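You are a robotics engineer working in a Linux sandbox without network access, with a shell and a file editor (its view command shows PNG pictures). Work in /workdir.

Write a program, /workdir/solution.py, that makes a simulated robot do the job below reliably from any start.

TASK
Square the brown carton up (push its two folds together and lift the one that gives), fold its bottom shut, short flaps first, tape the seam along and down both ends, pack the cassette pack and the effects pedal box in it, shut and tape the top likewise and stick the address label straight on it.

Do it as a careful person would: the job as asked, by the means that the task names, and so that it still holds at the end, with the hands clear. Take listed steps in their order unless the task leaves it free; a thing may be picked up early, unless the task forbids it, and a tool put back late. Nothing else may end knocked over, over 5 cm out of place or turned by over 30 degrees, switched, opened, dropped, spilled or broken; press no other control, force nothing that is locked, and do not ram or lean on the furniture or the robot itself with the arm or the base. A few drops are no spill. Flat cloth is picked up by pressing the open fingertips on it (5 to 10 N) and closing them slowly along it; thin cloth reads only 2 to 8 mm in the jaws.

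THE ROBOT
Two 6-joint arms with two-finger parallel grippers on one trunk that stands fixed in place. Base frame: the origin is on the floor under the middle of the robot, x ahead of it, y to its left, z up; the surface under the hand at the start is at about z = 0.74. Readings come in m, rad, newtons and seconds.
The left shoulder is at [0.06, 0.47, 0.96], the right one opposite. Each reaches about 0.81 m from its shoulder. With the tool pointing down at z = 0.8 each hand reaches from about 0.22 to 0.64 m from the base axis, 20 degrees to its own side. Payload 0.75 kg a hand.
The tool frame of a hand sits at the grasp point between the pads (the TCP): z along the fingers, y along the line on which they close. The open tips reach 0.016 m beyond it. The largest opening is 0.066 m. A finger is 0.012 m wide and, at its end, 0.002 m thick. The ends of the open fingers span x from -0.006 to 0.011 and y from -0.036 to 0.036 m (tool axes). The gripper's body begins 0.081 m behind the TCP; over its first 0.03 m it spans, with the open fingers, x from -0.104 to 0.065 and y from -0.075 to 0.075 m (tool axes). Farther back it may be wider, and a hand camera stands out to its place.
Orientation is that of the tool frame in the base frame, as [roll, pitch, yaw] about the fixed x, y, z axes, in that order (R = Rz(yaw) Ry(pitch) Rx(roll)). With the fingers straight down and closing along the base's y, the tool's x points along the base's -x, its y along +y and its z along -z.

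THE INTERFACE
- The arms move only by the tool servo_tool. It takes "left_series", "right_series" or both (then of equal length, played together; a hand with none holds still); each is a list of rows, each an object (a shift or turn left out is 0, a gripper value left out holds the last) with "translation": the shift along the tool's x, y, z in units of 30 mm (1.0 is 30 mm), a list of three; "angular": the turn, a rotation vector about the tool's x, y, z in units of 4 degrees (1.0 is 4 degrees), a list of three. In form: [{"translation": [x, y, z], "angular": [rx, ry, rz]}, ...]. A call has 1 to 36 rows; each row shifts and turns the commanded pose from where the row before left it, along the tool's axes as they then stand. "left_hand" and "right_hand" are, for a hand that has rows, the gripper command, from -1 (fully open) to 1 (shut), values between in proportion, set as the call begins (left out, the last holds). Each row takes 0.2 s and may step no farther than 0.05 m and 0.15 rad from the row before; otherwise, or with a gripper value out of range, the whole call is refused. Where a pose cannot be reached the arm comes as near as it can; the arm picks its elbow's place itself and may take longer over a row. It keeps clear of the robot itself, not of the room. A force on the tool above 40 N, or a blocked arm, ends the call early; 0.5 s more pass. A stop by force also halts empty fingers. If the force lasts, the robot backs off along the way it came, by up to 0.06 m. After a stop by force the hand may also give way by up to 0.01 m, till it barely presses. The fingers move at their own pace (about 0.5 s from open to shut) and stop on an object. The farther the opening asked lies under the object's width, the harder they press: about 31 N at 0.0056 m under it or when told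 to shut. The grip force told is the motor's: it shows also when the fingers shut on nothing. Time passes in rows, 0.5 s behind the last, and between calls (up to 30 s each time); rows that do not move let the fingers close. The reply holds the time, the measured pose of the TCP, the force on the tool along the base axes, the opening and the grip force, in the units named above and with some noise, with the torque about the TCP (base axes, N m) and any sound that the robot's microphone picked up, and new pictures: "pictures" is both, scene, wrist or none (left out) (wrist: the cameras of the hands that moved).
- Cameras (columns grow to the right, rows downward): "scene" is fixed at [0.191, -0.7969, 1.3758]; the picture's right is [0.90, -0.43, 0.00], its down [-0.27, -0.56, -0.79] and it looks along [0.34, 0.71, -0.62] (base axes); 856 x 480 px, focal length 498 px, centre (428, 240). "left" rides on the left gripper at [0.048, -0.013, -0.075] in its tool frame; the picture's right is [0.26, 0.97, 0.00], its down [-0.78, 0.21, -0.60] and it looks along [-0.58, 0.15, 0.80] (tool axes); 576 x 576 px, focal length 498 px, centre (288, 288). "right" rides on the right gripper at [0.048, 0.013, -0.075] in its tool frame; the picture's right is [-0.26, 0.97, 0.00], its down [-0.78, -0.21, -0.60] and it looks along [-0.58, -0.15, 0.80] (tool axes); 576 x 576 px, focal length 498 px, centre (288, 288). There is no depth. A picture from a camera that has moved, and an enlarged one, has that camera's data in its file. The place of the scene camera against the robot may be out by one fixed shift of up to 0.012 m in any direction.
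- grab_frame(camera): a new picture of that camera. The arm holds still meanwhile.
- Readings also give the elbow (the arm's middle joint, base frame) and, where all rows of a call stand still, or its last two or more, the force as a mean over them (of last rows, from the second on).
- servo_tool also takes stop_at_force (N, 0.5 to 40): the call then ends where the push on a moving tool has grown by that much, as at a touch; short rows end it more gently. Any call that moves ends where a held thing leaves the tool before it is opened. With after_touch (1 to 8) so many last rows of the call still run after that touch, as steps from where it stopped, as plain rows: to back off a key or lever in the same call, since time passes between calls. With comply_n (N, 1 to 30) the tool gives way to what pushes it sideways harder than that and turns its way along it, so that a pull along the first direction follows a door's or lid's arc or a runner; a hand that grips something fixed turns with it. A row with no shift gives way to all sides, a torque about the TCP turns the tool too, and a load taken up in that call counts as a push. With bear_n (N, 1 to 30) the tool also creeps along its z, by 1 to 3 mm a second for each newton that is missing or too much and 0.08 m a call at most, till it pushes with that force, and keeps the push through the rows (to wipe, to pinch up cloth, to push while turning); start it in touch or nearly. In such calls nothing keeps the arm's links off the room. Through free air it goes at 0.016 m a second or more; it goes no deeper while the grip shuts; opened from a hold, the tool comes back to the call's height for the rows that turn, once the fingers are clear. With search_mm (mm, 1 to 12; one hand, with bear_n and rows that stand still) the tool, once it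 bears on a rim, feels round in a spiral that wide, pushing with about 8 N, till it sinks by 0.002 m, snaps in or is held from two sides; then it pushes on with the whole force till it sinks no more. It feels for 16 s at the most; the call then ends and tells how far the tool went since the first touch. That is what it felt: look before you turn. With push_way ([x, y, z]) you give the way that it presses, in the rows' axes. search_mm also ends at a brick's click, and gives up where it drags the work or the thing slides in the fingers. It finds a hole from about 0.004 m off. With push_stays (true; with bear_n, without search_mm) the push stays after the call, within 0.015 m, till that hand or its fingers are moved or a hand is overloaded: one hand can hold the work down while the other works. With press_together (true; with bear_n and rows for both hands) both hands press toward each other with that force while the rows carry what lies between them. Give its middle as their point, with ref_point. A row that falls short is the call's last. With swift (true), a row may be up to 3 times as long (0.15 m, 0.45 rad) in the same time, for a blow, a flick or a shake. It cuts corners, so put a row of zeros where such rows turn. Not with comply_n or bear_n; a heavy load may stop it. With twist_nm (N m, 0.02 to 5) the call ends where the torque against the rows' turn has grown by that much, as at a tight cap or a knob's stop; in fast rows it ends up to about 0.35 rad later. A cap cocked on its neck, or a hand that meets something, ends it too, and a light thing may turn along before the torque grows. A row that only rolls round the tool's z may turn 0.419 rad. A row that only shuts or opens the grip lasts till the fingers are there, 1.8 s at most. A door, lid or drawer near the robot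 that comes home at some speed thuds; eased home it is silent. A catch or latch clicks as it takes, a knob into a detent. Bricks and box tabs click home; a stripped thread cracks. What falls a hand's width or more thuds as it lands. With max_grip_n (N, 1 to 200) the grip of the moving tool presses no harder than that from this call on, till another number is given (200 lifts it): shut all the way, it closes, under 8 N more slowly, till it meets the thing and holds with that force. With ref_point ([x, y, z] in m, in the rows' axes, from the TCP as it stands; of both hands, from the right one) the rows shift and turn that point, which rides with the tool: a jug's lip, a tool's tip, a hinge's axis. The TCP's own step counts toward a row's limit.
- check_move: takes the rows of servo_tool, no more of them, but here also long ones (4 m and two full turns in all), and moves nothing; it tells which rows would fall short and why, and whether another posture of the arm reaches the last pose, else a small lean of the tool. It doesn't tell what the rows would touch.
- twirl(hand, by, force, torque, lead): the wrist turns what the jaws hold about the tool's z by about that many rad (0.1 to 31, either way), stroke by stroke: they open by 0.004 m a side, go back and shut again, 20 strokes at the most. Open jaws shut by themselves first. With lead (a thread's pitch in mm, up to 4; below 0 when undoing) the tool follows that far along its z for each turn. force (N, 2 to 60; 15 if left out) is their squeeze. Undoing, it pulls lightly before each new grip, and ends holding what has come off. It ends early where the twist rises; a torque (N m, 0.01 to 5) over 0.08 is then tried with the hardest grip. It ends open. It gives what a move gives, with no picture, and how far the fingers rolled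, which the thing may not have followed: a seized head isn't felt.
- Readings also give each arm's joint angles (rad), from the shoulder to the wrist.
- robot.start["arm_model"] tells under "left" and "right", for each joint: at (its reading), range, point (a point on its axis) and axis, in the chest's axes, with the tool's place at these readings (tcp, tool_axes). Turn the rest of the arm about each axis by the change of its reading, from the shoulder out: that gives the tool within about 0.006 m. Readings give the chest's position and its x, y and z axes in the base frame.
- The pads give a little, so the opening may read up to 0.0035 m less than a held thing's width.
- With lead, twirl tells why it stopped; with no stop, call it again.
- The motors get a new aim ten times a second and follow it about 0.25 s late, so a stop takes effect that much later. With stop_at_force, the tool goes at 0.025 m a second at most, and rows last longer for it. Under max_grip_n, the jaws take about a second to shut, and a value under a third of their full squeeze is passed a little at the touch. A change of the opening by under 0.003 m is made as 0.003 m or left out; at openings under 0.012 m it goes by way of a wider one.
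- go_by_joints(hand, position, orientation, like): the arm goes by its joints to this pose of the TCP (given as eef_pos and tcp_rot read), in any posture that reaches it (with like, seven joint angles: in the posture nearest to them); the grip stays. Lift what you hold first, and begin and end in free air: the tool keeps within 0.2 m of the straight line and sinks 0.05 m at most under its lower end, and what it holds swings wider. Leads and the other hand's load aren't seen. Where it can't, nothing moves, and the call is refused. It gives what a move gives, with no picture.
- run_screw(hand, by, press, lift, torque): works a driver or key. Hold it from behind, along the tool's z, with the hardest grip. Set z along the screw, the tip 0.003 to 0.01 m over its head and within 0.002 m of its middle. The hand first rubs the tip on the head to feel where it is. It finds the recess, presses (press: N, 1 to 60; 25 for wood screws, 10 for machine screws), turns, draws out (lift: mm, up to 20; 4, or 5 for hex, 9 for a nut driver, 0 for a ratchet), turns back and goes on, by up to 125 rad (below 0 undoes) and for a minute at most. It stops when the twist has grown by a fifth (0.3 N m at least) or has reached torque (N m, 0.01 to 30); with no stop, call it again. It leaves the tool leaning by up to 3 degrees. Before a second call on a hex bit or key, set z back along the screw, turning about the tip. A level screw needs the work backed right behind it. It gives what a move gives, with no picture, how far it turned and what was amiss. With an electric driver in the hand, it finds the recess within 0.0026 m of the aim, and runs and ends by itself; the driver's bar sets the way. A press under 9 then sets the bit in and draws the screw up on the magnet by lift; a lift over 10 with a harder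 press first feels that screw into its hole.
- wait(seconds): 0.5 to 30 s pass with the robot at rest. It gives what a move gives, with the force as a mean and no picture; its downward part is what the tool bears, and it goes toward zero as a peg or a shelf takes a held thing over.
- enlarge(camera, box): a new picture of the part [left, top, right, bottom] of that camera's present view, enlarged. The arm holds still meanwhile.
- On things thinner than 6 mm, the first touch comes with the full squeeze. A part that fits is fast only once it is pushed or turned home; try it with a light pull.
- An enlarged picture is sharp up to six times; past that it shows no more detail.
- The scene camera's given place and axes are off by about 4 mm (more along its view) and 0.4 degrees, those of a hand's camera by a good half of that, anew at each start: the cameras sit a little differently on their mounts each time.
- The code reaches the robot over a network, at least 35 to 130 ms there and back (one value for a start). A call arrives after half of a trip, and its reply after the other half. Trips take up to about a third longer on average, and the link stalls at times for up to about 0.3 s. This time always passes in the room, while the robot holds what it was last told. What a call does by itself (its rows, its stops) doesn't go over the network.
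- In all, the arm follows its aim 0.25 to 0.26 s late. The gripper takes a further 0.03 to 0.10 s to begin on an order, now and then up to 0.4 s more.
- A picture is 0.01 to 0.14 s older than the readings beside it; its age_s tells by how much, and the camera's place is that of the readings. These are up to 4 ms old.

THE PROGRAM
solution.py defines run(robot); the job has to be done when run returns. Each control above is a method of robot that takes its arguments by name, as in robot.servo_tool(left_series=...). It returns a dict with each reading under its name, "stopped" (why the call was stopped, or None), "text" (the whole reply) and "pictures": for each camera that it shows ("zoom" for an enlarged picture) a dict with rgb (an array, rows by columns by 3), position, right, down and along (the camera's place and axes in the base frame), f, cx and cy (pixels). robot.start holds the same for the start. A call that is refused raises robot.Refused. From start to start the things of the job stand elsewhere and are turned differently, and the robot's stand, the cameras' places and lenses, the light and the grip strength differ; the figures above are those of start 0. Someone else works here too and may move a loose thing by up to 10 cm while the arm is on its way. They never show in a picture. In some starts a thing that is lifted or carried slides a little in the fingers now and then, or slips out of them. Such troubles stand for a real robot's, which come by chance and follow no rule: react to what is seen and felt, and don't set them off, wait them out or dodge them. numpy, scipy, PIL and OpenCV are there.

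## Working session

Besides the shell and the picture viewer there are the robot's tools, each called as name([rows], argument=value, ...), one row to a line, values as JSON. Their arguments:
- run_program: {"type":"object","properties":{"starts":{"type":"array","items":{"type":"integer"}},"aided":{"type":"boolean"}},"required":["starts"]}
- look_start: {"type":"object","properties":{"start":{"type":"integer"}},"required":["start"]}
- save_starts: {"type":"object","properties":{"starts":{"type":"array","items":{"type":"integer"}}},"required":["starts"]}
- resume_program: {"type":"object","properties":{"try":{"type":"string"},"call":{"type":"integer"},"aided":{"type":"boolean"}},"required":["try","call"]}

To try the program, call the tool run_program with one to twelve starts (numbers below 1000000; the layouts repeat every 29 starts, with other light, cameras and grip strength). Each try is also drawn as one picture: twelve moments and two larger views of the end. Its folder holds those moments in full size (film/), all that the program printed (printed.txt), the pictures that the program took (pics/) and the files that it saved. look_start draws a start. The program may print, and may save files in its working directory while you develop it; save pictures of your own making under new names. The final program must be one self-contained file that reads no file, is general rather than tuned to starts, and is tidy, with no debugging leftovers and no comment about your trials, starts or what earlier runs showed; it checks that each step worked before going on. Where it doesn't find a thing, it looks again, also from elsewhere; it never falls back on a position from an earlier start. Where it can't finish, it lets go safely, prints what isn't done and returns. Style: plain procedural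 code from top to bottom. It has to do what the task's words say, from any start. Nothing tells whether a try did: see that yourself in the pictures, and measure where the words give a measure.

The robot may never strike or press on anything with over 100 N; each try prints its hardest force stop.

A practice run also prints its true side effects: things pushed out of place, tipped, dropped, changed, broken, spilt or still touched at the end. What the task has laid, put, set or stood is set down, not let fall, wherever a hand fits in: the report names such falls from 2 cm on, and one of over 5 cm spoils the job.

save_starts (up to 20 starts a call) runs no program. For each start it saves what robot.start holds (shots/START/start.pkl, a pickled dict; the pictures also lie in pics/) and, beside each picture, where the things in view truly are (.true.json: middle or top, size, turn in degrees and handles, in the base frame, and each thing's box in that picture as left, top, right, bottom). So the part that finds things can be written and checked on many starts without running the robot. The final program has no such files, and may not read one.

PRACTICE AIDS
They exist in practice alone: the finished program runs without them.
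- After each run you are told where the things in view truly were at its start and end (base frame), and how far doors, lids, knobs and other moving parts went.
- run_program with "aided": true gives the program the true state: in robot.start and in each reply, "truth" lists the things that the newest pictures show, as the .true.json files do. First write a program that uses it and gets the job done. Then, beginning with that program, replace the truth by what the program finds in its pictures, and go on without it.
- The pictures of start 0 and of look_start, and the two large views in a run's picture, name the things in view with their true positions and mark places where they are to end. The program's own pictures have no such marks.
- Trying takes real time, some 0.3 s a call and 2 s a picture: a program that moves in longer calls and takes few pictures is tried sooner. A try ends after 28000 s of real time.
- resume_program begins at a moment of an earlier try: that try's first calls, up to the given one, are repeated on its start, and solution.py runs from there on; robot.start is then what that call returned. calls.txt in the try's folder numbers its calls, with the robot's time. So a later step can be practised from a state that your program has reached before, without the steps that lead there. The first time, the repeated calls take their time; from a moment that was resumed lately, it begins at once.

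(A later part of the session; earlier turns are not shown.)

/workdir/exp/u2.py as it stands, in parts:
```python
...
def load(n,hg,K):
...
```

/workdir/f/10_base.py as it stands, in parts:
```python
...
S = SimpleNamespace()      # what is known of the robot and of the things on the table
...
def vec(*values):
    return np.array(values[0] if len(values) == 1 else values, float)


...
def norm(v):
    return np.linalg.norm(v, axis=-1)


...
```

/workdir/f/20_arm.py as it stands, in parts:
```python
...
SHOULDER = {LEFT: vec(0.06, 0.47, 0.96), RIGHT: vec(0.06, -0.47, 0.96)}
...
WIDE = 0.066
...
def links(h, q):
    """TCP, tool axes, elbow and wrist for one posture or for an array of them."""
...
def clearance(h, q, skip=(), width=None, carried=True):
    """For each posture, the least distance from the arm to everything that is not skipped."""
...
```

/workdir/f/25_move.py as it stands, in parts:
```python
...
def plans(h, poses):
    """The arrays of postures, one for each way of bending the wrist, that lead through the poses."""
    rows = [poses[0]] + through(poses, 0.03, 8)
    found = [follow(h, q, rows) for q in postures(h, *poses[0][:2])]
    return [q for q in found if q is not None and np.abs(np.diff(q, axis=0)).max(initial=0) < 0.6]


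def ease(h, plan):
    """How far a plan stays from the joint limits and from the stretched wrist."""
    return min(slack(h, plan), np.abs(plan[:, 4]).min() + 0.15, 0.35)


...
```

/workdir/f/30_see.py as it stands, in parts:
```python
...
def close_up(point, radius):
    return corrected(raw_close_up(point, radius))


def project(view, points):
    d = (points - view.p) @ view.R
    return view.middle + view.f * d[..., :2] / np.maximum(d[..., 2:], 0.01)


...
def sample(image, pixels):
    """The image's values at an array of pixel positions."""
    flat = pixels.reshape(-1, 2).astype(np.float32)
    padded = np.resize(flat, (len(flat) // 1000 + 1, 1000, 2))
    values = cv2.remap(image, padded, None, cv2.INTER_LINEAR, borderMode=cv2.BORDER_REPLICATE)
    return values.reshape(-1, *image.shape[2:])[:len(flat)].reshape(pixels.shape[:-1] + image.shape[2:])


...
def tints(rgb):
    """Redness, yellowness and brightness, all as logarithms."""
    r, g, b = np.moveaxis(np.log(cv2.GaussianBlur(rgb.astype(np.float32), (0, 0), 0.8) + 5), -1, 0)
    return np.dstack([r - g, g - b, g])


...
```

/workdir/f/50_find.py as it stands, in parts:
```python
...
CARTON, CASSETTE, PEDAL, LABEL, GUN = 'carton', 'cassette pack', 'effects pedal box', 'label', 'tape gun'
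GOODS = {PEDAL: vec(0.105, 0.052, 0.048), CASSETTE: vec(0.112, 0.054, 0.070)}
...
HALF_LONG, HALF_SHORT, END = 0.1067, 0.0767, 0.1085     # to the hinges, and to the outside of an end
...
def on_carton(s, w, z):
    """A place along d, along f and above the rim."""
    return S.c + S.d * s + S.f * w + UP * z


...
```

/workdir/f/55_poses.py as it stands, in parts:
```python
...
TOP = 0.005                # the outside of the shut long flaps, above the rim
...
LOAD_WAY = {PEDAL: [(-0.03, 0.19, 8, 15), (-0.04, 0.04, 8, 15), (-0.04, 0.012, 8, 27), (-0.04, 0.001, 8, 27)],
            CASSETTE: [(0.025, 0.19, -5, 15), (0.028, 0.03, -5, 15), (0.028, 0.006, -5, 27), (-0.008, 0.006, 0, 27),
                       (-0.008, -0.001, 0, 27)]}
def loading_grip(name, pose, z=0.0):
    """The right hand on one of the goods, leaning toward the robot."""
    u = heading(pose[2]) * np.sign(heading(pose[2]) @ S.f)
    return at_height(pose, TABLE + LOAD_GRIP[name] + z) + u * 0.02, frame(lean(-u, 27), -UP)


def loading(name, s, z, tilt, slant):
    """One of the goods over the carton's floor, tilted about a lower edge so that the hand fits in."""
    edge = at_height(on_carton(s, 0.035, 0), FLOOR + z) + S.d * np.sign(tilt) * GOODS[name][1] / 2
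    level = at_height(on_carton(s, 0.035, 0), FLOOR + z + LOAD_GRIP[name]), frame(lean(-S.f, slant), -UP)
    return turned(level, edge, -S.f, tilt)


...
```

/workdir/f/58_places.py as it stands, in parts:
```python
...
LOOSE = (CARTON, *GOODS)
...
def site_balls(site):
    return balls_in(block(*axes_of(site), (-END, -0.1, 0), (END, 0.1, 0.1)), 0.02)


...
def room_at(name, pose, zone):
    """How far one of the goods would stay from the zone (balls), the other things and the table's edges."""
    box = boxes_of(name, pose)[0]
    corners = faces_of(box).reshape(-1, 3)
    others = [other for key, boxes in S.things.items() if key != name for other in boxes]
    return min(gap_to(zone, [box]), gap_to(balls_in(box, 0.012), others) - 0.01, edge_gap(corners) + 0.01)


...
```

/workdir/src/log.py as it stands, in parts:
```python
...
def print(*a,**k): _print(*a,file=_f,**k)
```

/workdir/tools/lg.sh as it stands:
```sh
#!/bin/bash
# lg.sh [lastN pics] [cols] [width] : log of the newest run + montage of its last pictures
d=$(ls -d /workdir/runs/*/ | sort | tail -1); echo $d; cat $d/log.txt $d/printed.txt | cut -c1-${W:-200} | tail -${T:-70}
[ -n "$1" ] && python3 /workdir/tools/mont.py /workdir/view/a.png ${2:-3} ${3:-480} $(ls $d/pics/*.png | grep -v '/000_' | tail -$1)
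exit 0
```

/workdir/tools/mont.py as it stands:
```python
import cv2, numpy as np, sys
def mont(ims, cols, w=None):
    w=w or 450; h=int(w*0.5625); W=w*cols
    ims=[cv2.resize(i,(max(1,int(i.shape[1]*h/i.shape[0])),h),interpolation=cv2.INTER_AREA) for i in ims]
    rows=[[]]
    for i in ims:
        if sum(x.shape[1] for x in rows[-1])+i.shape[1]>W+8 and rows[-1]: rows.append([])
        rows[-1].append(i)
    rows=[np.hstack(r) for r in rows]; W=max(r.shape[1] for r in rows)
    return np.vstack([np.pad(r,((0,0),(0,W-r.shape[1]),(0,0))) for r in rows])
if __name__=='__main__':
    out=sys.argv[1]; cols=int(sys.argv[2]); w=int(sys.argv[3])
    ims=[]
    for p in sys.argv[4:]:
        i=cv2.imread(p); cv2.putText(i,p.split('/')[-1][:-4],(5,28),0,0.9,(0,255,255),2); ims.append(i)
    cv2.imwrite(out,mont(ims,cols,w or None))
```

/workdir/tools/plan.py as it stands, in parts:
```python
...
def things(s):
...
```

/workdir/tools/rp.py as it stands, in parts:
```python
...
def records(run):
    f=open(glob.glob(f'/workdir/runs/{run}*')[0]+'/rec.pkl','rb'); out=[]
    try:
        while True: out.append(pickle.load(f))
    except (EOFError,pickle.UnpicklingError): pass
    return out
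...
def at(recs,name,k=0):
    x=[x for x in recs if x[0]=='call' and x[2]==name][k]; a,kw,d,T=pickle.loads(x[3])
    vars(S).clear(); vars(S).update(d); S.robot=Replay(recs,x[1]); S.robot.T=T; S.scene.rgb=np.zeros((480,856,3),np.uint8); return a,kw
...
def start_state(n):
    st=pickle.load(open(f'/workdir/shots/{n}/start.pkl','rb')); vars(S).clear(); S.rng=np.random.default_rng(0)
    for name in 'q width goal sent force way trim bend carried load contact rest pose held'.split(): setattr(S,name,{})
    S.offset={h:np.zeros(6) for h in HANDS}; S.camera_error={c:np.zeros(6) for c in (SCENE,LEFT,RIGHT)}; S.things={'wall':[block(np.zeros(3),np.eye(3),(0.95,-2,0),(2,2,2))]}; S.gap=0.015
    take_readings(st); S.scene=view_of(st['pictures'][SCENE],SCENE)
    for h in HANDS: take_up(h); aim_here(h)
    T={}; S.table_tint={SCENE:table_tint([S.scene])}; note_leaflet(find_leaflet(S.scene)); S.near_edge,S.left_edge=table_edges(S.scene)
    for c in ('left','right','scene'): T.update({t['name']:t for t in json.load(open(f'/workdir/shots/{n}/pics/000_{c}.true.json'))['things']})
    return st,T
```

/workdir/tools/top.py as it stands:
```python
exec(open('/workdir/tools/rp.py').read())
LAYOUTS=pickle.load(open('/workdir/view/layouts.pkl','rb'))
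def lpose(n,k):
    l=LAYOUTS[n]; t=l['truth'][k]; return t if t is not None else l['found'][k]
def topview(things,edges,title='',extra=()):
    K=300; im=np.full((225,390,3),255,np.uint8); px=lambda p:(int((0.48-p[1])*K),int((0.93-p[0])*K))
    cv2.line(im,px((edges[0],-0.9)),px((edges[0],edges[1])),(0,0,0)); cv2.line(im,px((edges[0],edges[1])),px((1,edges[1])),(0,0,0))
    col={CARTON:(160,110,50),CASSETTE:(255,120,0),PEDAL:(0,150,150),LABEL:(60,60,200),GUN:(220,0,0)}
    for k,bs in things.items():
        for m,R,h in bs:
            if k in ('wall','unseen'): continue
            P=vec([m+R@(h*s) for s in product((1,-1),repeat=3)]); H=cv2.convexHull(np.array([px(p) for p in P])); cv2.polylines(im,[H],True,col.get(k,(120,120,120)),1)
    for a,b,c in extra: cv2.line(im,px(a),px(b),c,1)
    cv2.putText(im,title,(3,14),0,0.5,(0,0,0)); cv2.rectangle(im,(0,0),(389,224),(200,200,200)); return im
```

```bash
cd /workdir; tools/lg.sh 9; cat /tmp/w2.txt
```

```text
/workdir/runs/100_start9/
[226] > fold_end_a
[226]  > recentre
[226]  > brace
[230]       carton [ 0.452 -0.136] [130.  -2.  -1.   1.   2.   2.] q0.20 err [3. 5.] 0 z0.866 tilt90 lw89 f0 l0 b0 r0
[246]   !! servo_tool stopped in row 2 (left hand): the held thing left the tool; the commanded pose is now the measured one []
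[250]   !! servo_tool stopped in row 1 (left hand): the held thing left the tool; the commanded pose is now the measured one []
[255]       carton [ 0.454 -0.134] [130.  -1.  -0. 100.   0.   1.] q0.25 err [2. 2.] -1 z0.866 tilt90 lw89 f0 l0 b0 r101
[255] > fold_end_b
[260]       carton [ 0.452 -0.135] [131.  -1.   3.  97.  -1.   1.] q0.32 err [-0.  2.] -0 z0.866 tilt90 lw89 f0 l0 b0 r101
[288]       carton [ 0.452 -0.135] [130.  -2.   2.  98.  46. 111.] q0.32 err [1. 4.] 0 z0.866 tilt90 lw88 f44 l88 b0 r101
[288] > fold_near_flap
[292]       carton [ 0.451 -0.136] [130.  -3.   1.  97.  45. 113.] q0.35 err [1. 3.] 0 z0.866 tilt90 lw88 f44 l88 b0 r101
[306]       carton [ 0.451 -0.135] [131.  -2.  44. 101.  45.  85.] q0.32 err [0. 4.] -0 z0.866 tilt90 lw88 f44 l88 b43 r101
[306] > get_ready_to_tape
[306]  > hold_shut
[312]       carton [ 0.451 -0.133] [131.  -2.  45.  96.  46.  90.] q0.35 err [0. 5.] 0 z0.866 tilt90 lw88 f44 l88 b43 r101
[317]       carton [ 0.45  -0.133] [131.  -2.  87.  94.  92.  90.] q0.32 err [-1.  5.] -0 z0.866 tilt90 lw88 f90 l90 b90 r101
[317]  > take_gun
[322]       see tape gun [ 0.531 -0.486 10.139] err [1.9 0.5 0.1] q0.32
[329]       gun psi 40.4 [144.  32. 120.] q0.40 err [ 4.  1. -2.]
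[334]       gun psi 40.1 [144.  33. 117.] q0.29 err [ 2.  3. -1.]
[339]       gun psi 39.9 [143.  35. 117.] q0.29 err [ 3.  2. -1.]
[339] > run_tape
[344]       feel right [-1.8  2.1  0. ] lag [ 0.8  0.5 -0.9]
[345]   !! servo_tool  ['heard: rip, rip']
[347]   !! servo_tool  ['heard: rip']
[348]       feel right [0.  0.  0.2] lag [-2.7 -1.4  0.1]
[349]   !! servo_tool  ['heard: rip, rip, rip']
[357]   !! servo_tool  ['heard: rip, rip, rip, rip, rip']
[359]   !! servo_tool  ['heard: rip']
[360]       feel right [-0.  0.  0.] lag [ 1.   1.7 -0.6]
[361]   !! servo_tool  ['heard: rip, snap']
[368]    T  [0.508, -0.088, 0.866] yaw 131.0 tilt 90 bb=90 bw=92 fb=90 lb=90 rb=101 rt=0 rw=88
[368] > put_gun_back
[370]       gun psi 40.2 [146.  38. 120.] q0.27 err [ 1.  2. -2.]
[376]       gun psi 52.9 [119.  34. 151.] q0.40 err [ 4.  2. -1.]
[385]       see tape gun [ 0.53  -0.487 10.297] err [2.  1.  0.3] q0.33
[388]       carton [ 0.45  -0.134] [131.  -3.  43.  91.  53.  90.] q0.31 err [-0.  4.] 0 z0.866 tilt90 lw88 fNone l90 b90 rNone
[388] > turn_over
[389]       carton [ 0.45  -0.134] [131.  -2.  43.  92.  53.  91.] q0.31 err [0. 4.] 0 z0.866 tilt90 lw88 fNone l90 b90 rNone
[400]       carton [ 0.45  -0.134] [131.  -2.  44.  92.  53.  91.] q0.28 err [-0.  4.] 0 z0.866 tilt90 lw88 f90 l90 b90 r101
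[415]       carton [ 0.444 -0.139] [128.   1.   4.   2.  -1.  -0.] q0.21 err [-1.  3.] 0 z0.792 tilt90 lw88 f0 l0 bNone rNone
[415] > pack effects pedal box
[416]       see effects  [  0.388   0.181 -93.806] err [0.7 0.6 0.2] q0.34
[416]  > recentre
[416]  > bring_near effects pedal box
[416]   > carry effects pedal box
[421]       see effects  [  0.389   0.183 -93.762] err [2.  2.8 0.2] q0.39
[433]       see effects  [ 0.373  0.06  22.953] err [ 2.1  2.2 -0. ] q0.44
[435]   > carry effects pedal box
[442]       see effects  [ 0.37   0.058 23.794] err [-1.2  0.2  0.8] q0.40
[456]       see effects  [ 0.35  0.05 97.01] err [1.3 1.8 1. ] q0.35
[459]   > carry effects pedal box
[464]       see effects  [ 0.351  0.048 95.915] err [ 2.1 -0.3 -0.1] q0.43
[481]       see effects  [ 0.358  0.06  75.421] err [1.  0.1 0.4] q0.41
[483]   TROUBLE the effects pedal box cannot be brought into reach ['bring_near:2187']
[483] GAVE UP the effects pedal box cannot be brought into reach
[483] END cpu 45
Traceback (most recent call last):
  File "/workdir/tools/w2.py", line 9, in <module>
    setup(n); t0=time.time(); choose_site(); t1=time.time(); start=S.pose[CARTON]; sw=lambda p:vec(squaring_room(p),worth(squaring_moves(p))/10)*1000; w0=sw(start).round(); P=squaring_place(); t2=time.time()
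    ~~~~~^^^
  File "/workdir/tools/w2.py", line 4, in setup
    start_state(n); l=LAYOUTS[n]; S.near_edge,S.left_edge=l['edges']; S.gap=0.02
    ~~~~~~~~~~~^^^
  File "<string>", line 47, in start_state
  File "<string>", line 509, in take_up
AttributeError: 'types.SimpleNamespace' object has no attribute 'gripped'
```

View /workdir/runs/100_start9/film.png

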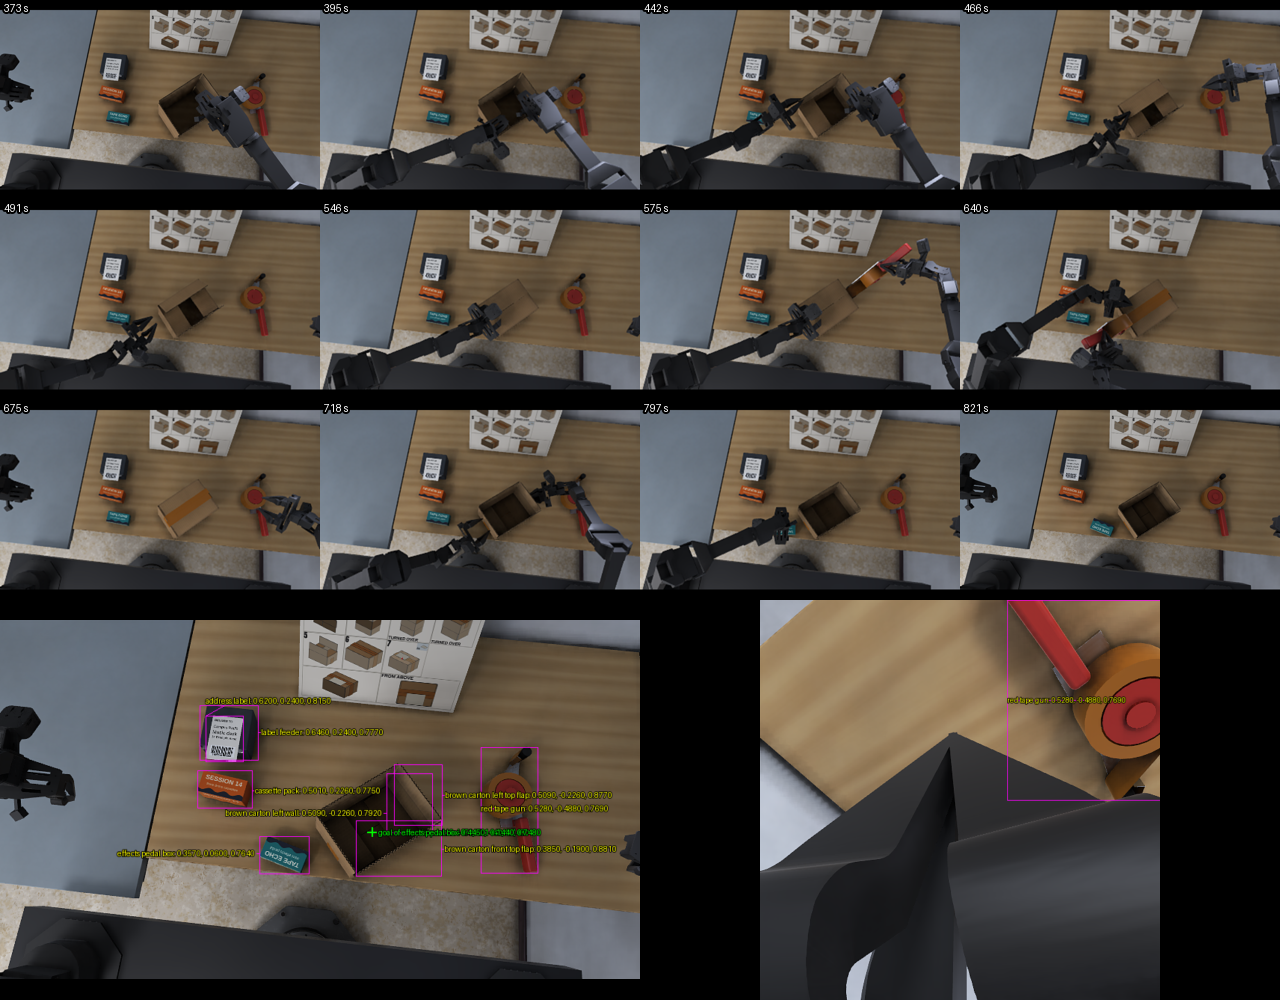

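```bash
cd /workdir; sed -i "s/rest pose held'/rest pose held gripped'/" tools/rp.py; (timeout 1500 python3 tools/w2.py > /tmp/w2.txt 2>&1 &) ; awk -F'[][]' '$2>=236 && $2<=256 || $2>=313 && $2<=416' runs/100_start9/verbose.txt | grep "lag" | cut -c1-130; ls runs/100_start9/pics | tr '\n' ' '
```

```text
[236]     approach 503 l [0.394 0.471 1.043] lag [ 2.5 -0.6 -2.2] F [0. 0. 0.] [3. 0. 1.] w 66.0
[239]     fold_end_a 1972 l [ 0.318 -0.035  0.97 ] lag [ 0.8 -0.7 -0.4] F [0. 0. 0.] [-4.  6. -0.] w 66.0
[240]     settle 442 l [ 0.318 -0.036  0.97 ] lag [ 0.3  0.1 -0.7] F [0. 0. 0.] [-3.  6. -1.] w 66.0
[241]     fold_end_a 1974 l [ 0.364 -0.091  0.894] lag [-0.8  2.3 -8.3] F [0. 0. 0.] [ 0. -3.  6.] w 66.0
[242]     fold_end_a 1976 l [ 0.364 -0.089  0.889] lag [-0.4  0.2 -3.1] F [0. 0. 0.] [-2.  4.  4.] w 52.2
[243]     fold_end_a 1977 l [ 0.365 -0.09   0.889] lag [ 0.6 -1.  -2.5] F [0. 0. 0.] [-5. 10.  1.] w 52.5
[244]     fold_end_a 1976 l [ 0.364 -0.089  0.886] lag [ 1.2 -1.6 -0.2] F [0. 0. 0.] [-4.  6.  4.] w 38.2
[245]     fold_end_a 1977 l [ 0.363 -0.086  0.887] lag [-1.1 -0.2  1.2] F [0. 0. 0.] [  6. -12.   0.] w 41.1
[247]     play 385 l [ 0.361 -0.085  0.886] lag [ 1.3 -1.5  2.2] F [0. 0. 0.] [-8. 14.  1.] w 28.1
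[247]     play 385 r [ 0.426 -0.22   0.92 ] lag [-1.   2.6  2.1] F [  0.   0. -10.] [7. 1. 8.] w 3.1
[247]     fold_end_a 1976 l [ 0.361 -0.085  0.886] lag [ 1.3 -1.5  2.2] F [0. 0. 0.] [-8. 14.  1.] w 28.1
[248]     fold_end_a 1977 l [ 0.359 -0.083  0.886] lag [-1.   0.5  4.5] F [0. 0. 0.] [  8. -14.  -1.] w 27.2
[249]     fold_end_a 1976 l [ 0.358 -0.081  0.885] lag [ 0.4 -1.   5.5] F [0. 0. 0.] [  5. -11.   0.] w 17.5
[251]     play 385 l [ 0.355 -0.077  0.885] lag [-0.  -1.3  7.4] F [0. 0. 0.] [ 2. -4. -6.] w 15.5
[251]     play 385 r [ 0.425 -0.218  0.92 ] lag [0.7 0.6 1.7] F [  0.   0. -10.] [-1. -1.  8.] w 3.1
[251]     fold_end_a 1977 l [ 0.355 -0.077  0.885] lag [-0.  -1.3  7.4] F [0. 0. 0.] [ 2. -4. -6.] w 15.5
[253]     fold_end_a 1980 l [ 0.304 -0.017  0.993] lag [-1.8  0.5  5. ] F [0. 0. 0.] [ 4. -6.  1.] w 55.4
[256]     approach 503 l [ 0.303 -0.016  0.992] lag [-0.5 -0.5  5.3] F [0. 0. 0.] [ 2. -5. -1.] w 40.5
[313]     hold_shut 2042 l [ 0.407 -0.083  1.   ] lag [ 0.4 -1.  -0. ] F [0. 0. 0.] [-5.  8. -2.] w 66.0
[314]     settle 442 l [ 0.407 -0.083  1.   ] lag [-0.1 -0.5 -0.4] F [0. 0. 0.] [-6.  8. -2.] w 66.0
[315]     hold_shut 2044 l [ 0.409 -0.085  0.963] lag [ -2.    1.5 -13.1] F [0. 0. 0.] [ 1. -3.  8.] w 66.0
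[316]     hold_shut 2045 l [ 0.408 -0.08   0.935] lag [-0.4 -3.7 -0.3] F [  0.   0. -15.] [ 2. -3. 15.] w 50.0
[318]     approach 503 r [ 0.38  -0.57   1.045] lag [ 1.8  0.8 -3.4] F [0. 0. 0.] [-0. -0. -1.] w 49.5
[323]     pick 1688 r [ 0.491 -0.51   0.805] lag [ 0.3  0.  -0.1] F [0. 0. 0.] [1. 0. 1.] w 49.5
[324]     settle 442 r [ 0.491 -0.51   0.805] lag [0.4 0.2 0.2] F [0. 0. 0.] [1. 0. 2.] w 49.5
[325]     pick 1690 r [ 0.49  -0.511  0.766] lag [ 1.2  0.8 -0.6] F [0. 0. 0.] [-3.  0.  2.] w 49.5
[326]     close_on 1678 r [ 0.491 -0.511  0.765] lag [ 0.6  0.7 -0.2] F [0. 0. 0.] [-4.  1.  5.] w 21.8
[327]     take_gun 2089 r [ 0.49  -0.511  0.881] lag [2.  0.9 4.2] F [0. 0. 0.] [ 1.  0. -8.] w 21.8
[335]     roll 2082 r [ 0.628 -0.336  0.997] lag [1.4 1.  2.5] F [0. 0. 0.] [-9.  0. -5.] w 21.8
[336]     settle 442 r [ 0.628 -0.336  0.997] lag [0.9 0.7 2.2] F [0. 0. 0.] [-7.  1. -4.] w 21.8
[337]     settle 449 r [ 0.629 -0.336  0.998] lag [0.3 0.6 0.9] F [0. 0. 0.] [ 1. -1. -6.] w 21.8
[340]     run_tape 2107 l [ 0.407 -0.081  0.935] lag [ 0.3 -2.9 -0.2] F [  0.   0. -18.] [ 3. -6. 21.] w 50.0
[341]     roll 2082 r [ 0.624 -0.331  0.99 ] lag [-0.8  0.1  4. ] F [0. 0. 0.] [ 9. -1. -4.] w 21.8
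[342]     feel 415 r [ 0.618 -0.326  0.991] lag [ 2.1 -1.   0.1] F [-4.  4.  0.] [12. -4. -6.] w 21.8
[343]     feel 415 r [ 0.617 -0.326  0.992] lag [ 1.1  0.1 -0.8] F [-4.  4.  0.] [12. -5. -5.] w 21.8
[344]     feel 422 r [ 0.617 -0.326  0.992] lag [ 0.8  0.5 -0.9] F [-4.  4.  0.] [13. -5. -4.] w 21.8
[344]       feel right [-1.8  2.1  0. ] lag [ 0.8  0.5 -0.9]
[346]     roll 2082 r [ 0.516 -0.205  1.121] lag [ 0.9 -0.8  4.6] F [0. 0. 0.] [ 6.  3. -3.] w 21.8
[347]     feel 415 r [ 0.517 -0.204  1.118] lag [-2.8 -1.4 -0.2] F [ 0.  0. -7.] [ 4.  3. 10.] w 21.8
[348]     feel 422 r [ 0.517 -0.204  1.118] lag [-2.7 -1.4  0.1] F [ 0.  0. -7.] [1. 0. 6.] w 21.8
[348]       feel right [0.  0.  0.2] lag [-2.7 -1.4  0.1]
[349]     roll 2082 r [ 0.423 -0.1    1.115] lag [ 1.7 -1.4  0.7] F [-1.  1. -7.] [-2. -4.  1.] w 21.8
[350]     run_tape 2114 l [ 0.368 -0.038  0.966] lag [-0.4  0.4 -0.8] F [0. 0. 0.] [ 4. -7.  0.] w 50.0
[351]     approach 503 l [ 0.368 -0.038  0.966] lag [-0.   0.2 -0.9] F [0. 0. 0.] [ 4. -4. -1.] w 0.0
[355]     run_tape 2116 l [ 0.45  -0.055  0.938] lag [ 0.7  0.4 -0.5] F [0. 0. 0.] [-7.  6. -0.] w 0.0
[356]     run_tape 2117 l [ 0.45  -0.055  0.933] lag [ 0.7  0.7 -5.8] F [  0.   0. -22.] [ 0. -0. 29.] w 0.0
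[358]     roll 2082 r [0.273 0.074 1.033] lag [ 1.1 -0.4  1.9] F [0. 0. 0.] [ 1.  1. -2.] w 21.8
[359]     feel 415 r [0.28  0.064 1.031] lag [ 1.8  1.5 -0.4] F [ 4. -4.  0.] [-4. 14. -4.] w 22.1
[360]     feel 422 r [0.28  0.064 1.031] lag [ 1.   1.7 -0.6] F [ 4. -4.  0.] [-3. 10. -5.] w 22.1
[360]       feel right [-0.  0.  0.] lag [ 1.   1.7 -0.6]
[362]     roll 2082 r [0.306 0.037 1.019] lag [ 0.7 -0.3  0.6] F [0. 0. 0.] [-1. -8. -6.] w 21.9
[363]     run_tape 2125 l [0.457 0.024 1.018] lag [-0.9  1.1 -0.4] F [0. 0. 0.] [ 7. -5. -0.] w 0.0
[367]     roll 2082 r [0.296 0.049 1.187] lag [ 0.2 -1.9  2.7] F [0. 0. 0.] [ -1. -10. -10.] w 21.9
[371]     roll 2082 r [ 0.467 -0.143  1.235] lag [-2.8 -0.3  2.6] F [0. 0. 0.] [-0.  0. -7.] w 21.9
[377]     haul 1703 r [ 0.484 -0.511  0.824] lag [-0.5 -0.7  3.7] F [0. 0. 0.] [ 1.  0. -1.] w 21.8
[378]     set_down 1711 r [ 0.482 -0.512  0.779] lag [1.6 1.1 2.7] F [0. 0. 0.] [-4.  1.  0.] w 21.8
[379]     settle 442 r [ 0.483 -0.512  0.779] lag [1.1 1.5 2.6] F [0. 0. 0.] [-3.  0.  0.] w 21.8
[380]     settle 449 r [ 0.484 -0.511  0.78 ] lag [-0.2  0.3 -0.1] F [0. 0. 0.] [-2.  2. -0.] w 21.8
[381]     set_down 1713 r [ 0.484 -0.512  0.764] lag [ 0.   0.2 -1.1] F [0. 0. 0.] [-6.  1.  5.] w 21.8
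[382]     set_down 1717 r [ 0.486 -0.512  0.768] lag [-2.   0.7 -3.2] F [0. 0. 0.] [ 4. -0. -6.] w 49.6
[383]     set_down 1718 r [ 0.484 -0.511  0.835] lag [-0.2  0.2 -0.1] F [0. 0. 0.] [ 3. -1. -4.] w 49.6
[390]     approach 503 r [ 0.382 -0.57   1.043] lag [-0.2  1.  -1.6] F [0. 0. 0.] [ 4. -1.  0.] w 0.0
[393]     turn_over 2159 r [ 0.546 -0.254  0.856] lag [ 0.4  0.4 -1. ] F [0. 0. 0.] [-7. -1.  1.] w 0.0
[394]     approach 503 l [0.393 0.471 1.043] lag [ 3.4 -0.8 -1.8] F [0. 0. 0.] [1. 0. 0.] w 65.6
[399]     turn_over 2159 l [ 0.347 -0.018  0.848] lag [1.5 0.5 0.2] F [0. 0. 0.] [-2.  3.  4.] w 65.6
[401]     turn_over 2164 l [ 0.359 -0.031  0.848] lag [ 0.6 -0.3  0.8] F [0. 0. 0.] [-4.  5.  3.] w 65.6
[402]     settle 442 l [ 0.359 -0.031  0.847] lag [ 0.2 -0.2  1.3] F [0. 0. 0.] [-2.  4.  2.] w 65.6
[403]     turn_over 2164 r [ 0.535 -0.24   0.854] lag [-0.5  0.2  0.6] F [0. 0. 0.] [ 8.  1. -2.] w 0.0
[404]     settle 442 r [ 0.535 -0.24   0.854] lag [-0.1  0.1  0.5] F [0. 0. 0.] [ 9.  0. -3.] w 0.0
[406]     turn_over 2168 l [ 0.368 -0.041  0.815] lag [ 0.8  1.6 -2.2] F [ 6. -8. -0.] [-6.  7.  4.] w 65.6
[406]     turn_over 2168 r [ 0.524 -0.233  0.819] lag [ 0.8  0.5 -1.6] F [-6.  8.  0.] [-2. -5.  3.] w 0.0
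[407]     turn_over 2169 l [ 0.357 -0.025  0.813] lag [-1.1  0.2 -0.2] F [ 0. -0. -0.] [ 2. -5. -5.] w 65.6
[407]     turn_over 2169 r [ 0.537 -0.248  0.818] lag [ 0.2  0.4 -0.9] F [-0.  0.  0.] [-7. -0.  2.] w 0.0
[408]     turn_over 2172 l [0.331 0.005 0.982] lag [-1.2  1.1  1.1] F [0. 0. 0.] [ 3. -4. -4.] w 65.6
[409]     turn_over 2173 r [ 0.488 -0.314  1.018] lag [ 1.3 -0.8 -0.2] F [0. 0. 0.] [ 0.  0. -3.] w 0.0
268_right.json 268_right.png 269_zoom.json 269_zoom.png 295_left.json 295_left.png 296_zoom.json 296_zoom.png 300_left.json 300_left.png 301_zoom.json 301_zoom.png 330_left.json 330_left.png 331_zoom.json 331_zoom.png 335_left.json 335_left.png 336_zoom.json 336_zoom.png 350_left.json 350_left.png 351_zoom.json 351_zoom.png 356_left.json 356_left.png 357_zoom.json 357_zoom.png 362_zoom.json 362_zoom.png 367_right.json 367_right.png 368_zoom.json 368_zoom.png 374_zoom.json 374_zoom.png 375_right.json 375_right.png 379_zoom.json 379_zoom.png 380_right.json 380_right.png 384_zoom.json 384_zoom.png 385_right.json 385_right.png 417_zoom.json 417_zoom.png 418_zoom.json 418_zoom.png 419_right.json 419_right.png 424_zoom.json 424_zoom.png 425_right.json 425_right.png 433_right.json 433_right.png 434_zoom.json 434_zoom.png 438_zoom.json 438_zoom.png 439_zoom.json 439_zoom.png 450_zoom.json 450_zoom.png 466_zoom.json 466_zoom.png 467_zoom.json 467_zoom.png 471_left.json 471_left.png 472_zoom.json 472_zoom.png 483_left.json 483_left.png 484_zoom.json 484_zoom.png 493_left.json 493_left.png 494_zoom.json 494_zoom.png 507_left.json 507_left.png 508_zoom.json 508_zoom.png 516_left.json 516_left.png 517_zoom.json 517_zoom.png 533_left.json 533_left.png 534_zoom.json 534_zoom.png 
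```

```bash
cd /workdir; cat /tmp/w2.txt; cat exp/b4.py | cut -c1-250; cat > /tmp/a.py <<'E'
exec(open('/workdir/tools/rp.py').read())
R_=records('100_start9'); at(R_,'bring_near')
def parts(h,opening,poses,skip):
    out=[]
    for plan in plans(h,poses):
        out.append(vec(ease(h,plan)-0.1,10*(clearance(h,plan,(*skip,'arm','table'),opening).min()-0.008),5*(0.598-norm(links(h,plan)[3]-SHOULDER[h]).max())).round(2))
    return out
for name in GOODS:
  print(name,parts(RIGHT,WIDE,[loading(name,*k) for k in LOAD_WAY[name]],LOOSE))
name=PEDAL
for pose in (vec(0.373,0.06,23),vec(0.35,0.05,97),vec(0.358,0.06,75),vec(0.4,0.08,40),vec(0.45,0.08,40),vec(0.35,0.1,40)):
    poses = [loading_grip(name, pose), loading_grip(name, pose, 0.2)]
    print(pose,room_at(name, pose, site_balls(S.pose[CARTON])).round(3),parts(RIGHT,WIDE,poses,[name]),parts(RIGHT,WIDE,poses+[loading(name,*k) for k in LOAD_WAY[name]],LOOSE))
print(S.things[CARTON])
E
python3 /tmp/a.py
```

```text
0 [  0.47   -0.135 130.   ] 0.05 sq [  36. -100.] -> [   0.46    -0.203 -118.169] [10.  2.] ['eff room 30 way 0.11', 'cas room 30 way 0.06'] [2. 6. 4.]
def rub(s,w,z,F=0,la=8):
    R=frame(lean(-S.d,la),-S.d); return pt(s,w,0.005+z)-R[:,2]*0.016,R,-UP*F
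def run(robot):
    W=-0.037; Z=0.005
    f=lambda s,z,p=25:lpinch(pt(s,W,Z+z),-S.d,p)
    mv('right',S.cmd['right'][0],grip=opening(0.04))
    gbj('right',*rub(-0.05,W,0.06)[:2]); mv('right',rub(-0.045,W,0.015)[:2],step=0.01); settle('right')
    play(right=[rub(-0.045,W,z,F) for z,F in ((0.01,0),(0.005,0),(0,0),(0,3),(0,6),(0,8))]); sh('right'); lab(S.c)
    play(right=[rub(s,W,0,8) for s in np.linspace(-0.045,-0.02,6)]); sh('right'); lab(S.c); pic('right')
    mv('left',f(0.043,0.016),grip=opening(0.012)); sh('left'); lab(S.c); pic('right')
    for s in (0.05,0.06,0.075,0.11):
        mv('left',f(s,0.018),step=0.004); sh('left'); lab(S.c)
    pic('right'); mv('left',f(0.17,0.08),step=0.01); lab(S.c)
    play(right=[rub(s,W,0,8) for s in np.linspace(-0.02,0.055,15)]); sh('right'); lab(S.c)
    play(right=[rub(0.055,W,z,F) for z,F in ((0,4),(0,0),(0.01,0),(0.03,0),(0.06,0))]); mv('right',S.cmd['right'][0]+A(0,-0.15,0.05)); lab(S.c)
    L=lookpose('left',pt(0.17,-0.04,0.12),pt(0,W,0.0),0.86); gbj('left',*L); mv('left',S.cmd['left'][0],grip=-1); pic('left')
effects pedal box [array([0.25, 1.12, 0.31])]
cassette pack [array([0.25, 1.12, 0.28])]
[ 0.373  0.06  23.   ] 0.009 [array([0.14, 0.06, 0.01]), array([0.14, 0.06, 0.01])] [array([0.14, 0.69, 0.01])]
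[ 0.35  0.05 97.  ] 0.012 [array([0.22, 0.02, 0.1 ]), array([0.09, 0.02, 0.1 ])] [array([0.22, 0.82, 0.1 ])]
[ 0.358  0.06  75.   ] 0.013 [array([0.22, 0.03, 0.1 ])] [array([0.22, 0.8 , 0.1 ])]
[ 0.4   0.08 40.  ] 0.037 [] []
[ 0.45  0.08 40.  ] 0.02 [] []
[ 0.35  0.1  40.  ] -0.013 [] []
[(array([ 0.443, -0.139,  0.831]), array([[-0.618, -0.786,  0.   ],
       [ 0.786, -0.618,  0.   ],
       [ 0.   ,  0.   ,  1.   ]]), array([0.111, 0.08 , 0.09 ]))]
```

```bash
cd /workdir; python3 tools/mont.py view/a.png 3 520 runs/100_start9/pics/{384_zoom,385_right,417_zoom,424_zoom,438_zoom,466_zoom}.png; cat /tmp/w2.txt; python3 - <<'E'
exec(open('/workdir/tools/rp.py').read())
R_=records('100_start9')
for x in R_:
    if x[0]=='reply' and x[1] in (361,): print([k for k in x[3]]); print(x[3]['text'][-400:])
E
```

```text
0 [  0.47   -0.135 130.   ] 0.05 sq [  36. -100.] -> [   0.46    -0.203 -118.169] [10.  2.] ['eff room 30 way 0.11', 'cas room 30 way 0.06'] [2. 6. 4.]
1 [  0.47   -0.135 130.   ] 0.05 sq [  -5. -100.] -> [   0.46    -0.203 -118.169] [23.  2.] ['eff room 32 way -0.07', 'cas room 21 way 0.09'] [ 2. 13.  5.]
2 [  0.47   -0.135 130.   ] 0.05 sq [29. -5.] -> [   0.492   -0.09  -100.547] [29. 15.] ['eff room 32 way 0.09'] [2. 5. 2.]
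['stopped', 'text', 'time_s', 'left_eef_pos', 'left_tcp_rot', 'left_contact_force', 'left_torque', 'left_width', 'left_gripper_force', 'left_joint angles', 'left_elbow', 'right_eef_pos', 'right_tcp_rot', 'right_contact_force', 'right_torque', 'right_width', 'right_gripper_force', 'right_joint angles', 'right_elbow', "right joints allow a turn about the tool's z of", 'chest position', 'chest axes', 'heard', 'truth', 'pictures']
0.3, 9.2, -4.4]
right_torque: [0.1, 0.1, -0.09]
right_width: 0.0223
right_gripper_force: 32.5
right_joint angles: [1.368, 0.375, 0.0, 1.456, -1.117, 1.047, 0.789]
right_elbow: [0.0931, -0.3081, 1.2169]
right joints allow a turn about the tool's z of: [2.269, -3.84]
chest position: [-0.0007, 0.0001, 0.96]
chest axes: [[1.0, 0.0, 0.0004], [0.0, 1.0, -0.0001], [-0.0004, 0.0001, 1.0]]
heard: rip, snap
```

View /workdir/view/a.png

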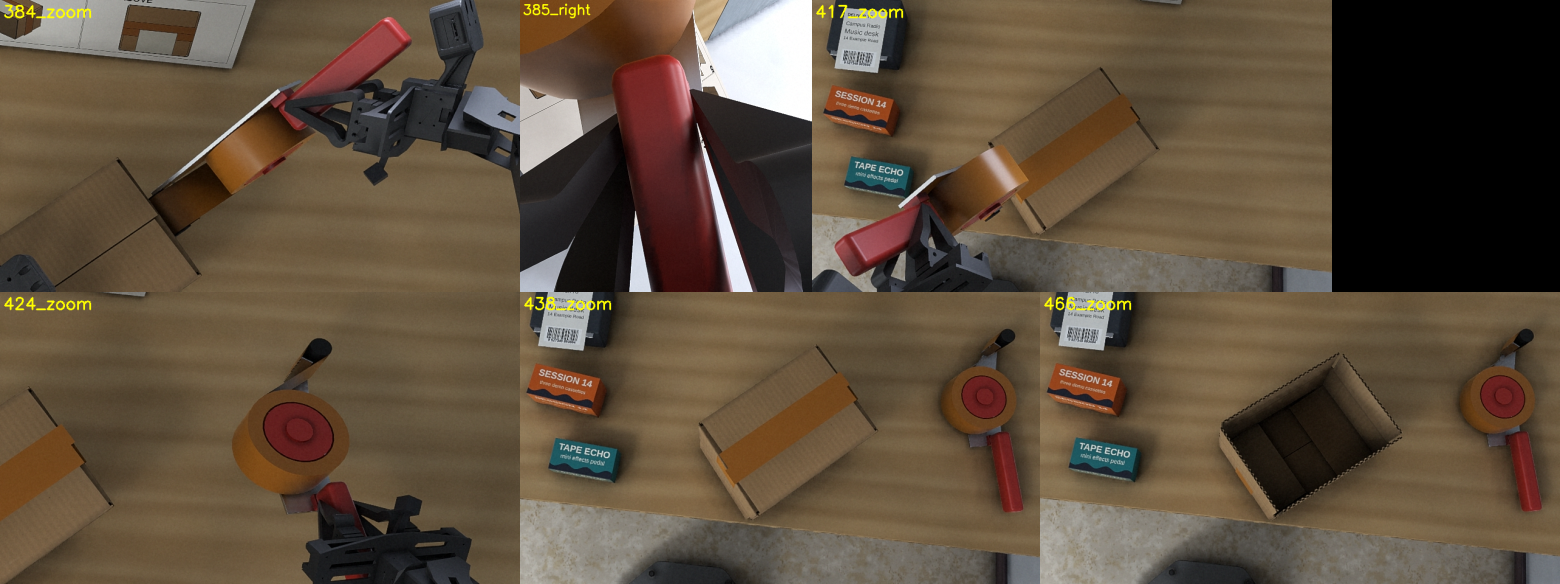

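```bash
cd /workdir; cat > /tmp/a.py <<'E'
exec(open('/workdir/tools/rp.py').read())
R_=records('100_start9'); at(R_,'turn_over'); v=close_up(S.c,0.2); t=tints(v.rgb)
for w in np.arange(-0.07,0.071,0.01):
    pts=vec([on_carton(s,w,TOP) for s in np.linspace(-0.1,0.1,9)]); a=sample(t,project(v,pts)); print(round(w,2),a.mean(0),a.std(0))
print(S.table_tint, v.p)
for z in (-0.01,-0.03,-0.05,-0.07):
  print(z,[sample(t,project(v,on_carton(END,w,z)[None]))[0].round(2) for w in (-0.05,0,0.05)])
E
python3 /tmp/a.py; sleep 240; cat /tmp/w2.txt; python3 - <<'E'
import pickle
for n in range(29): print(n,pickle.load(open(f'/workdir/shots/{n}/start.pkl','rb'))['pictures']['scene']['position'],end='; ')
E
```

```text
-0.07 [0.201 0.311 4.558] [0.007 0.007 0.201]
-0.06 [0.211 0.313 4.538] [0.01  0.012 0.179]
-0.05 [0.209 0.318 4.521] [0.006 0.01  0.165]
-0.04 [0.204 0.327 4.493] [0.006 0.009 0.169]
-0.03 [0.213 0.329 4.445] [0.012 0.011 0.201]
-0.02 [0.452 0.792 4.347] [0.01  0.015 0.018]
-0.01 [0.454 0.798 4.335] [0.008 0.032 0.02 ]
0.0 [0.458 0.789 4.331] [0.011 0.024 0.026]
0.01 [0.454 0.827 4.332] [0.012 0.019 0.028]
0.02 [0.46  0.813 4.325] [0.008 0.015 0.023]
0.03 [0.213 0.329 4.463] [0.009 0.008 0.163]
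0.04 [0.208 0.333 4.471] [0.012 0.019 0.169]
0.05 [0.208 0.324 4.473] [0.012 0.011 0.173]
0.06 [0.206 0.334 4.457] [0.014 0.014 0.185]
0.07 [0.201 0.321 4.461] [0.007 0.013 0.162]
{'left': array([0.223, 0.313, 4.219], dtype=float32), 'right': array([0.216, 0.304, 4.258], dtype=float32), 'scene': array([0.198, 0.322, 4.278], dtype=float32)} [ 0.265 -0.034  1.757]
-0.01 [array([0.2 , 0.3 , 4.57], dtype=float32), array([0.45, 0.87, 4.44], dtype=float32), array([0.19, 0.31, 4.81], dtype=float32)]
-0.03 [array([0.19, 0.29, 4.83], dtype=float32), array([0.4 , 0.73, 4.7 ], dtype=float32), array([0.2 , 0.31, 4.77], dtype=float32)]
-0.05 [array([0.18, 0.31, 4.83], dtype=float32), array([0.33, 0.56, 4.73], dtype=float32), array([0.19, 0.29, 4.76], dtype=float32)]
-0.07 [array([0.18, 0.31, 4.83], dtype=float32), array([0.22, 0.34, 4.79], dtype=float32), array([0.2 , 0.31, 4.74], dtype=float32)]
0 [  0.47   -0.135 130.   ] 0.05 sq [  36. -100.] -> [   0.46    -0.203 -118.169] [10.  2.] ['eff room 30 way 0.11', 'cas room 30 way 0.06'] [2. 6. 4.]
1 [  0.47   -0.135 130.   ] 0.05 sq [  -5. -100.] -> [   0.46    -0.203 -118.169] [23.  2.] ['eff room 32 way -0.07', 'cas room 21 way 0.09'] [ 2. 13.  5.]
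2 [  0.47   -0.135 130.   ] 0.05 sq [29. -5.] -> [   0.492   -0.09  -100.547] [29. 15.] ['eff room 32 way 0.09'] [2. 5. 2.]
3 [  0.45   -0.135 130.   ] 0.04 sq [  25. -100.] -> [   0.488   -0.139 -115.03 ] [33. 17.] ['eff room 31 way 0.03'] [2. 4. 2.]
4 [  0.47   -0.135 130.   ] 0.05 sq [ 21. -35.] -> [   0.475   -0.14  -117.16 ] [31. 15.] ['cas room 26 way 0.11'] [3. 5. 2.]
5 [  0.47   -0.135 130.   ] 0.05 sq [   0. -100.] -> [   0.477   -0.1   -120.973] [18.  6.] ['eff room 33 way 0.12'] [3. 4. 2.]
6 [  0.47   -0.135 130.   ] 0.05 sq [  33. -100.] -> [   0.488   -0.139 -115.03 ] [22. 17.] ['eff room 32 way 0.12'] [3. 8. 2.]
7 [  0.47   -0.135 130.   ] 0.05 sq [  24. -100.] -> [   0.488   -0.139 -115.03 ] [34. 17.] [] [3. 6. 0.]
8 [  0.47   -0.135 130.   ] 0.05 sq [ -24. -100.] -> [   0.479   -0.16  -118.115] [29. 14.] ['eff room 37 way 0.11'] [2. 7. 2.]
9 [  0.47   -0.135 130.   ] 0.05 sq [25. -8.] -> [   0.492   -0.09  -100.547] [25. 15.] ['cas room 33 way 0.10'] [2. 5. 2.]
10 [  0.47   -0.135 130.   ] 0.05 sq [23. -1.] -> [   0.479   -0.16  -118.115] [23. 14.] ['eff room 31 way 0.11', 'cas room 2 way 0.04'] [2. 6. 4.]
11 [  0.47   -0.135 130.   ] 0.05 sq [ 18. -18.] -> [   0.492   -0.09  -100.547] [33. 15.] ['eff room 33 way 0.10'] [3. 6. 2.]
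12 [  0.47   -0.135 130.   ] 0.05 sq [  21. -100.] -> [   0.481   -0.136 -105.078] [15. 11.] [] [2. 5. 0.]
13 [  0.47   -0.135 130.   ] 0.05 sq [ 14. -92.] -> [   0.481   -0.136 -105.078] [8. 5.] ['cas room 20 way -0.00'] [2. 7. 3.]
14 [  0.47   -0.135 130.   ] 0.05 sq [  31. -100.] -> [   0.492   -0.09  -100.547] [26. 15.] ['cas room 30 way 0.10'] [2. 4. 2.]
15 [  0.47   -0.135 130.   ] 0.05 sq [22. 15.] [] [3. 0. 0.]
16 [  0.43  -0.15 130.  ] -0.08 sq [-30.   5.] -> [   0.477   -0.224 -120.999] [ 1. -5.] [] [2. 3. 0.]
17 [  0.47   -0.135 130.   ] 0.05 sq [  31. -100.] -> [   0.488   -0.139 -115.03 ] [34. 17.] ['eff room 35 way 0.12', 'cas room 30 way 0.08'] [2. 4. 4.]
18 [  0.47   -0.135 130.   ] 0.05 sq [ -25. -100.] -> [   0.488   -0.139 -115.03 ] [29. 17.] ['cas room 33 way 0.10'] [3. 7. 2.]
19 [  0.47   -0.135 130.   ] 0.05 sq [  19. -100.] -> [   0.488   -0.139 -115.03 ] [34. 17.] ['eff room 31 way 0.11'] [3. 6. 2.]
20 [  0.45   -0.135 130.   ] 0.04 sq [  16. -100.] -> [   0.46    -0.203 -118.169] [0. 2.] ['cas room 29 way 0.11'] [3. 6. 3.]
21 [  0.47   -0.135 130.   ] 0.05 sq [ -19. -100.] -> [   0.483   -0.166 -113.982] [ 8. 10.] ['eff room 38 way 0.11'] [3. 8. 2.]
22 [  0.45   -0.135 130.   ] 0.04 sq [ -10. -100.] -> [   0.46    -0.203 -118.169] [9. 2.] [] [2. 5. 0.]
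23 [  0.47   -0.135 130.   ] 0.05 sq [  60. -100.] -> [   0.472   -0.129 -118.534] [31. 13.] [] [2. 7. 0.]
24 [  0.47   -0.135 130.   ] 0.05 sq [ 11. -22.] -> [   0.479   -0.16  -118.115] [19. 14.] ['eff room 40 way 0.11', 'cas room 21 way 0.12'] [3. 5. 3.]
25 [  0.47   -0.135 130.   ] 0.05 sq [  36. -100.] -> [   0.488   -0.139 -115.03 ] [22. 17.] ['cas room 18 way -1.01'] [3. 5. 2.]
26 [  0.47   -0.135 130.   ] 0.05 sq [18.  1.] -> [   0.491   -0.131 -113.676] [40. 17.] ['cas room 32 way 0.12'] [2. 5. 2.]
27 [  0.47   -0.135 130.   ] 0.05 sq [34.  4.] -> [   0.475   -0.14  -117.16 ] [23. 15.] ['eff room 30 way 0.10', 'cas room 30 way 0.06'] [3. 6. 4.]
0 [ 0.191  -0.7969  1.3758]; 1 [ 0.0349 -0.0584  2.0396]; 2 [0.3614 0.0252 1.7745]; 3 [0.2103 0.3544 1.9112]; 4 [ 0.0984 -0.1276  1.7365]; 5 [0.2762 0.0939 1.7705]; 6 [ 0.2941 -0.2517  1.7782]; 7 [0.3631 0.13   1.7371]; 8 [ 0.2186 -0.0504  1.8211]; 9 [ 0.265  -0.0371  1.7543]; 10 [0.279  0.0609 1.7204]; 11 [ 0.3744 -0.1482  1.775 ]; 12 [ 0.2659 -0.3576  1.7074]; 13 [ 0.1214 -0.1478  1.7702]; 14 [ 0.2702 -0.2615  1.7228]; 15 [0.4099 0.1742 1.7244]; 16 [ 0.2935 -0.2124  1.7324]; 17 [ 0.2042 -0.1777  1.7169]; 18 [0.0767 0.06   1.7734]; 19 [0.3723 0.1747 1.6902]; 20 [-0.1214  0.4244  1.4561]; 21 [0.2418 0.5168 1.5766]; 22 [ 0.1717 -0.4282  2.0377]; 23 [-0.0256 -0.168   2.0555]; 24 [ 0.2531 -0.1132  1.7612]; 25 [0.3796 0.1417 1.7135]; 26 [0.2251 0.0527 1.7659]; 27 [0.3059 0.1308 1.7202]; 28 [0.0636 0.0323 1.7596]; 
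```

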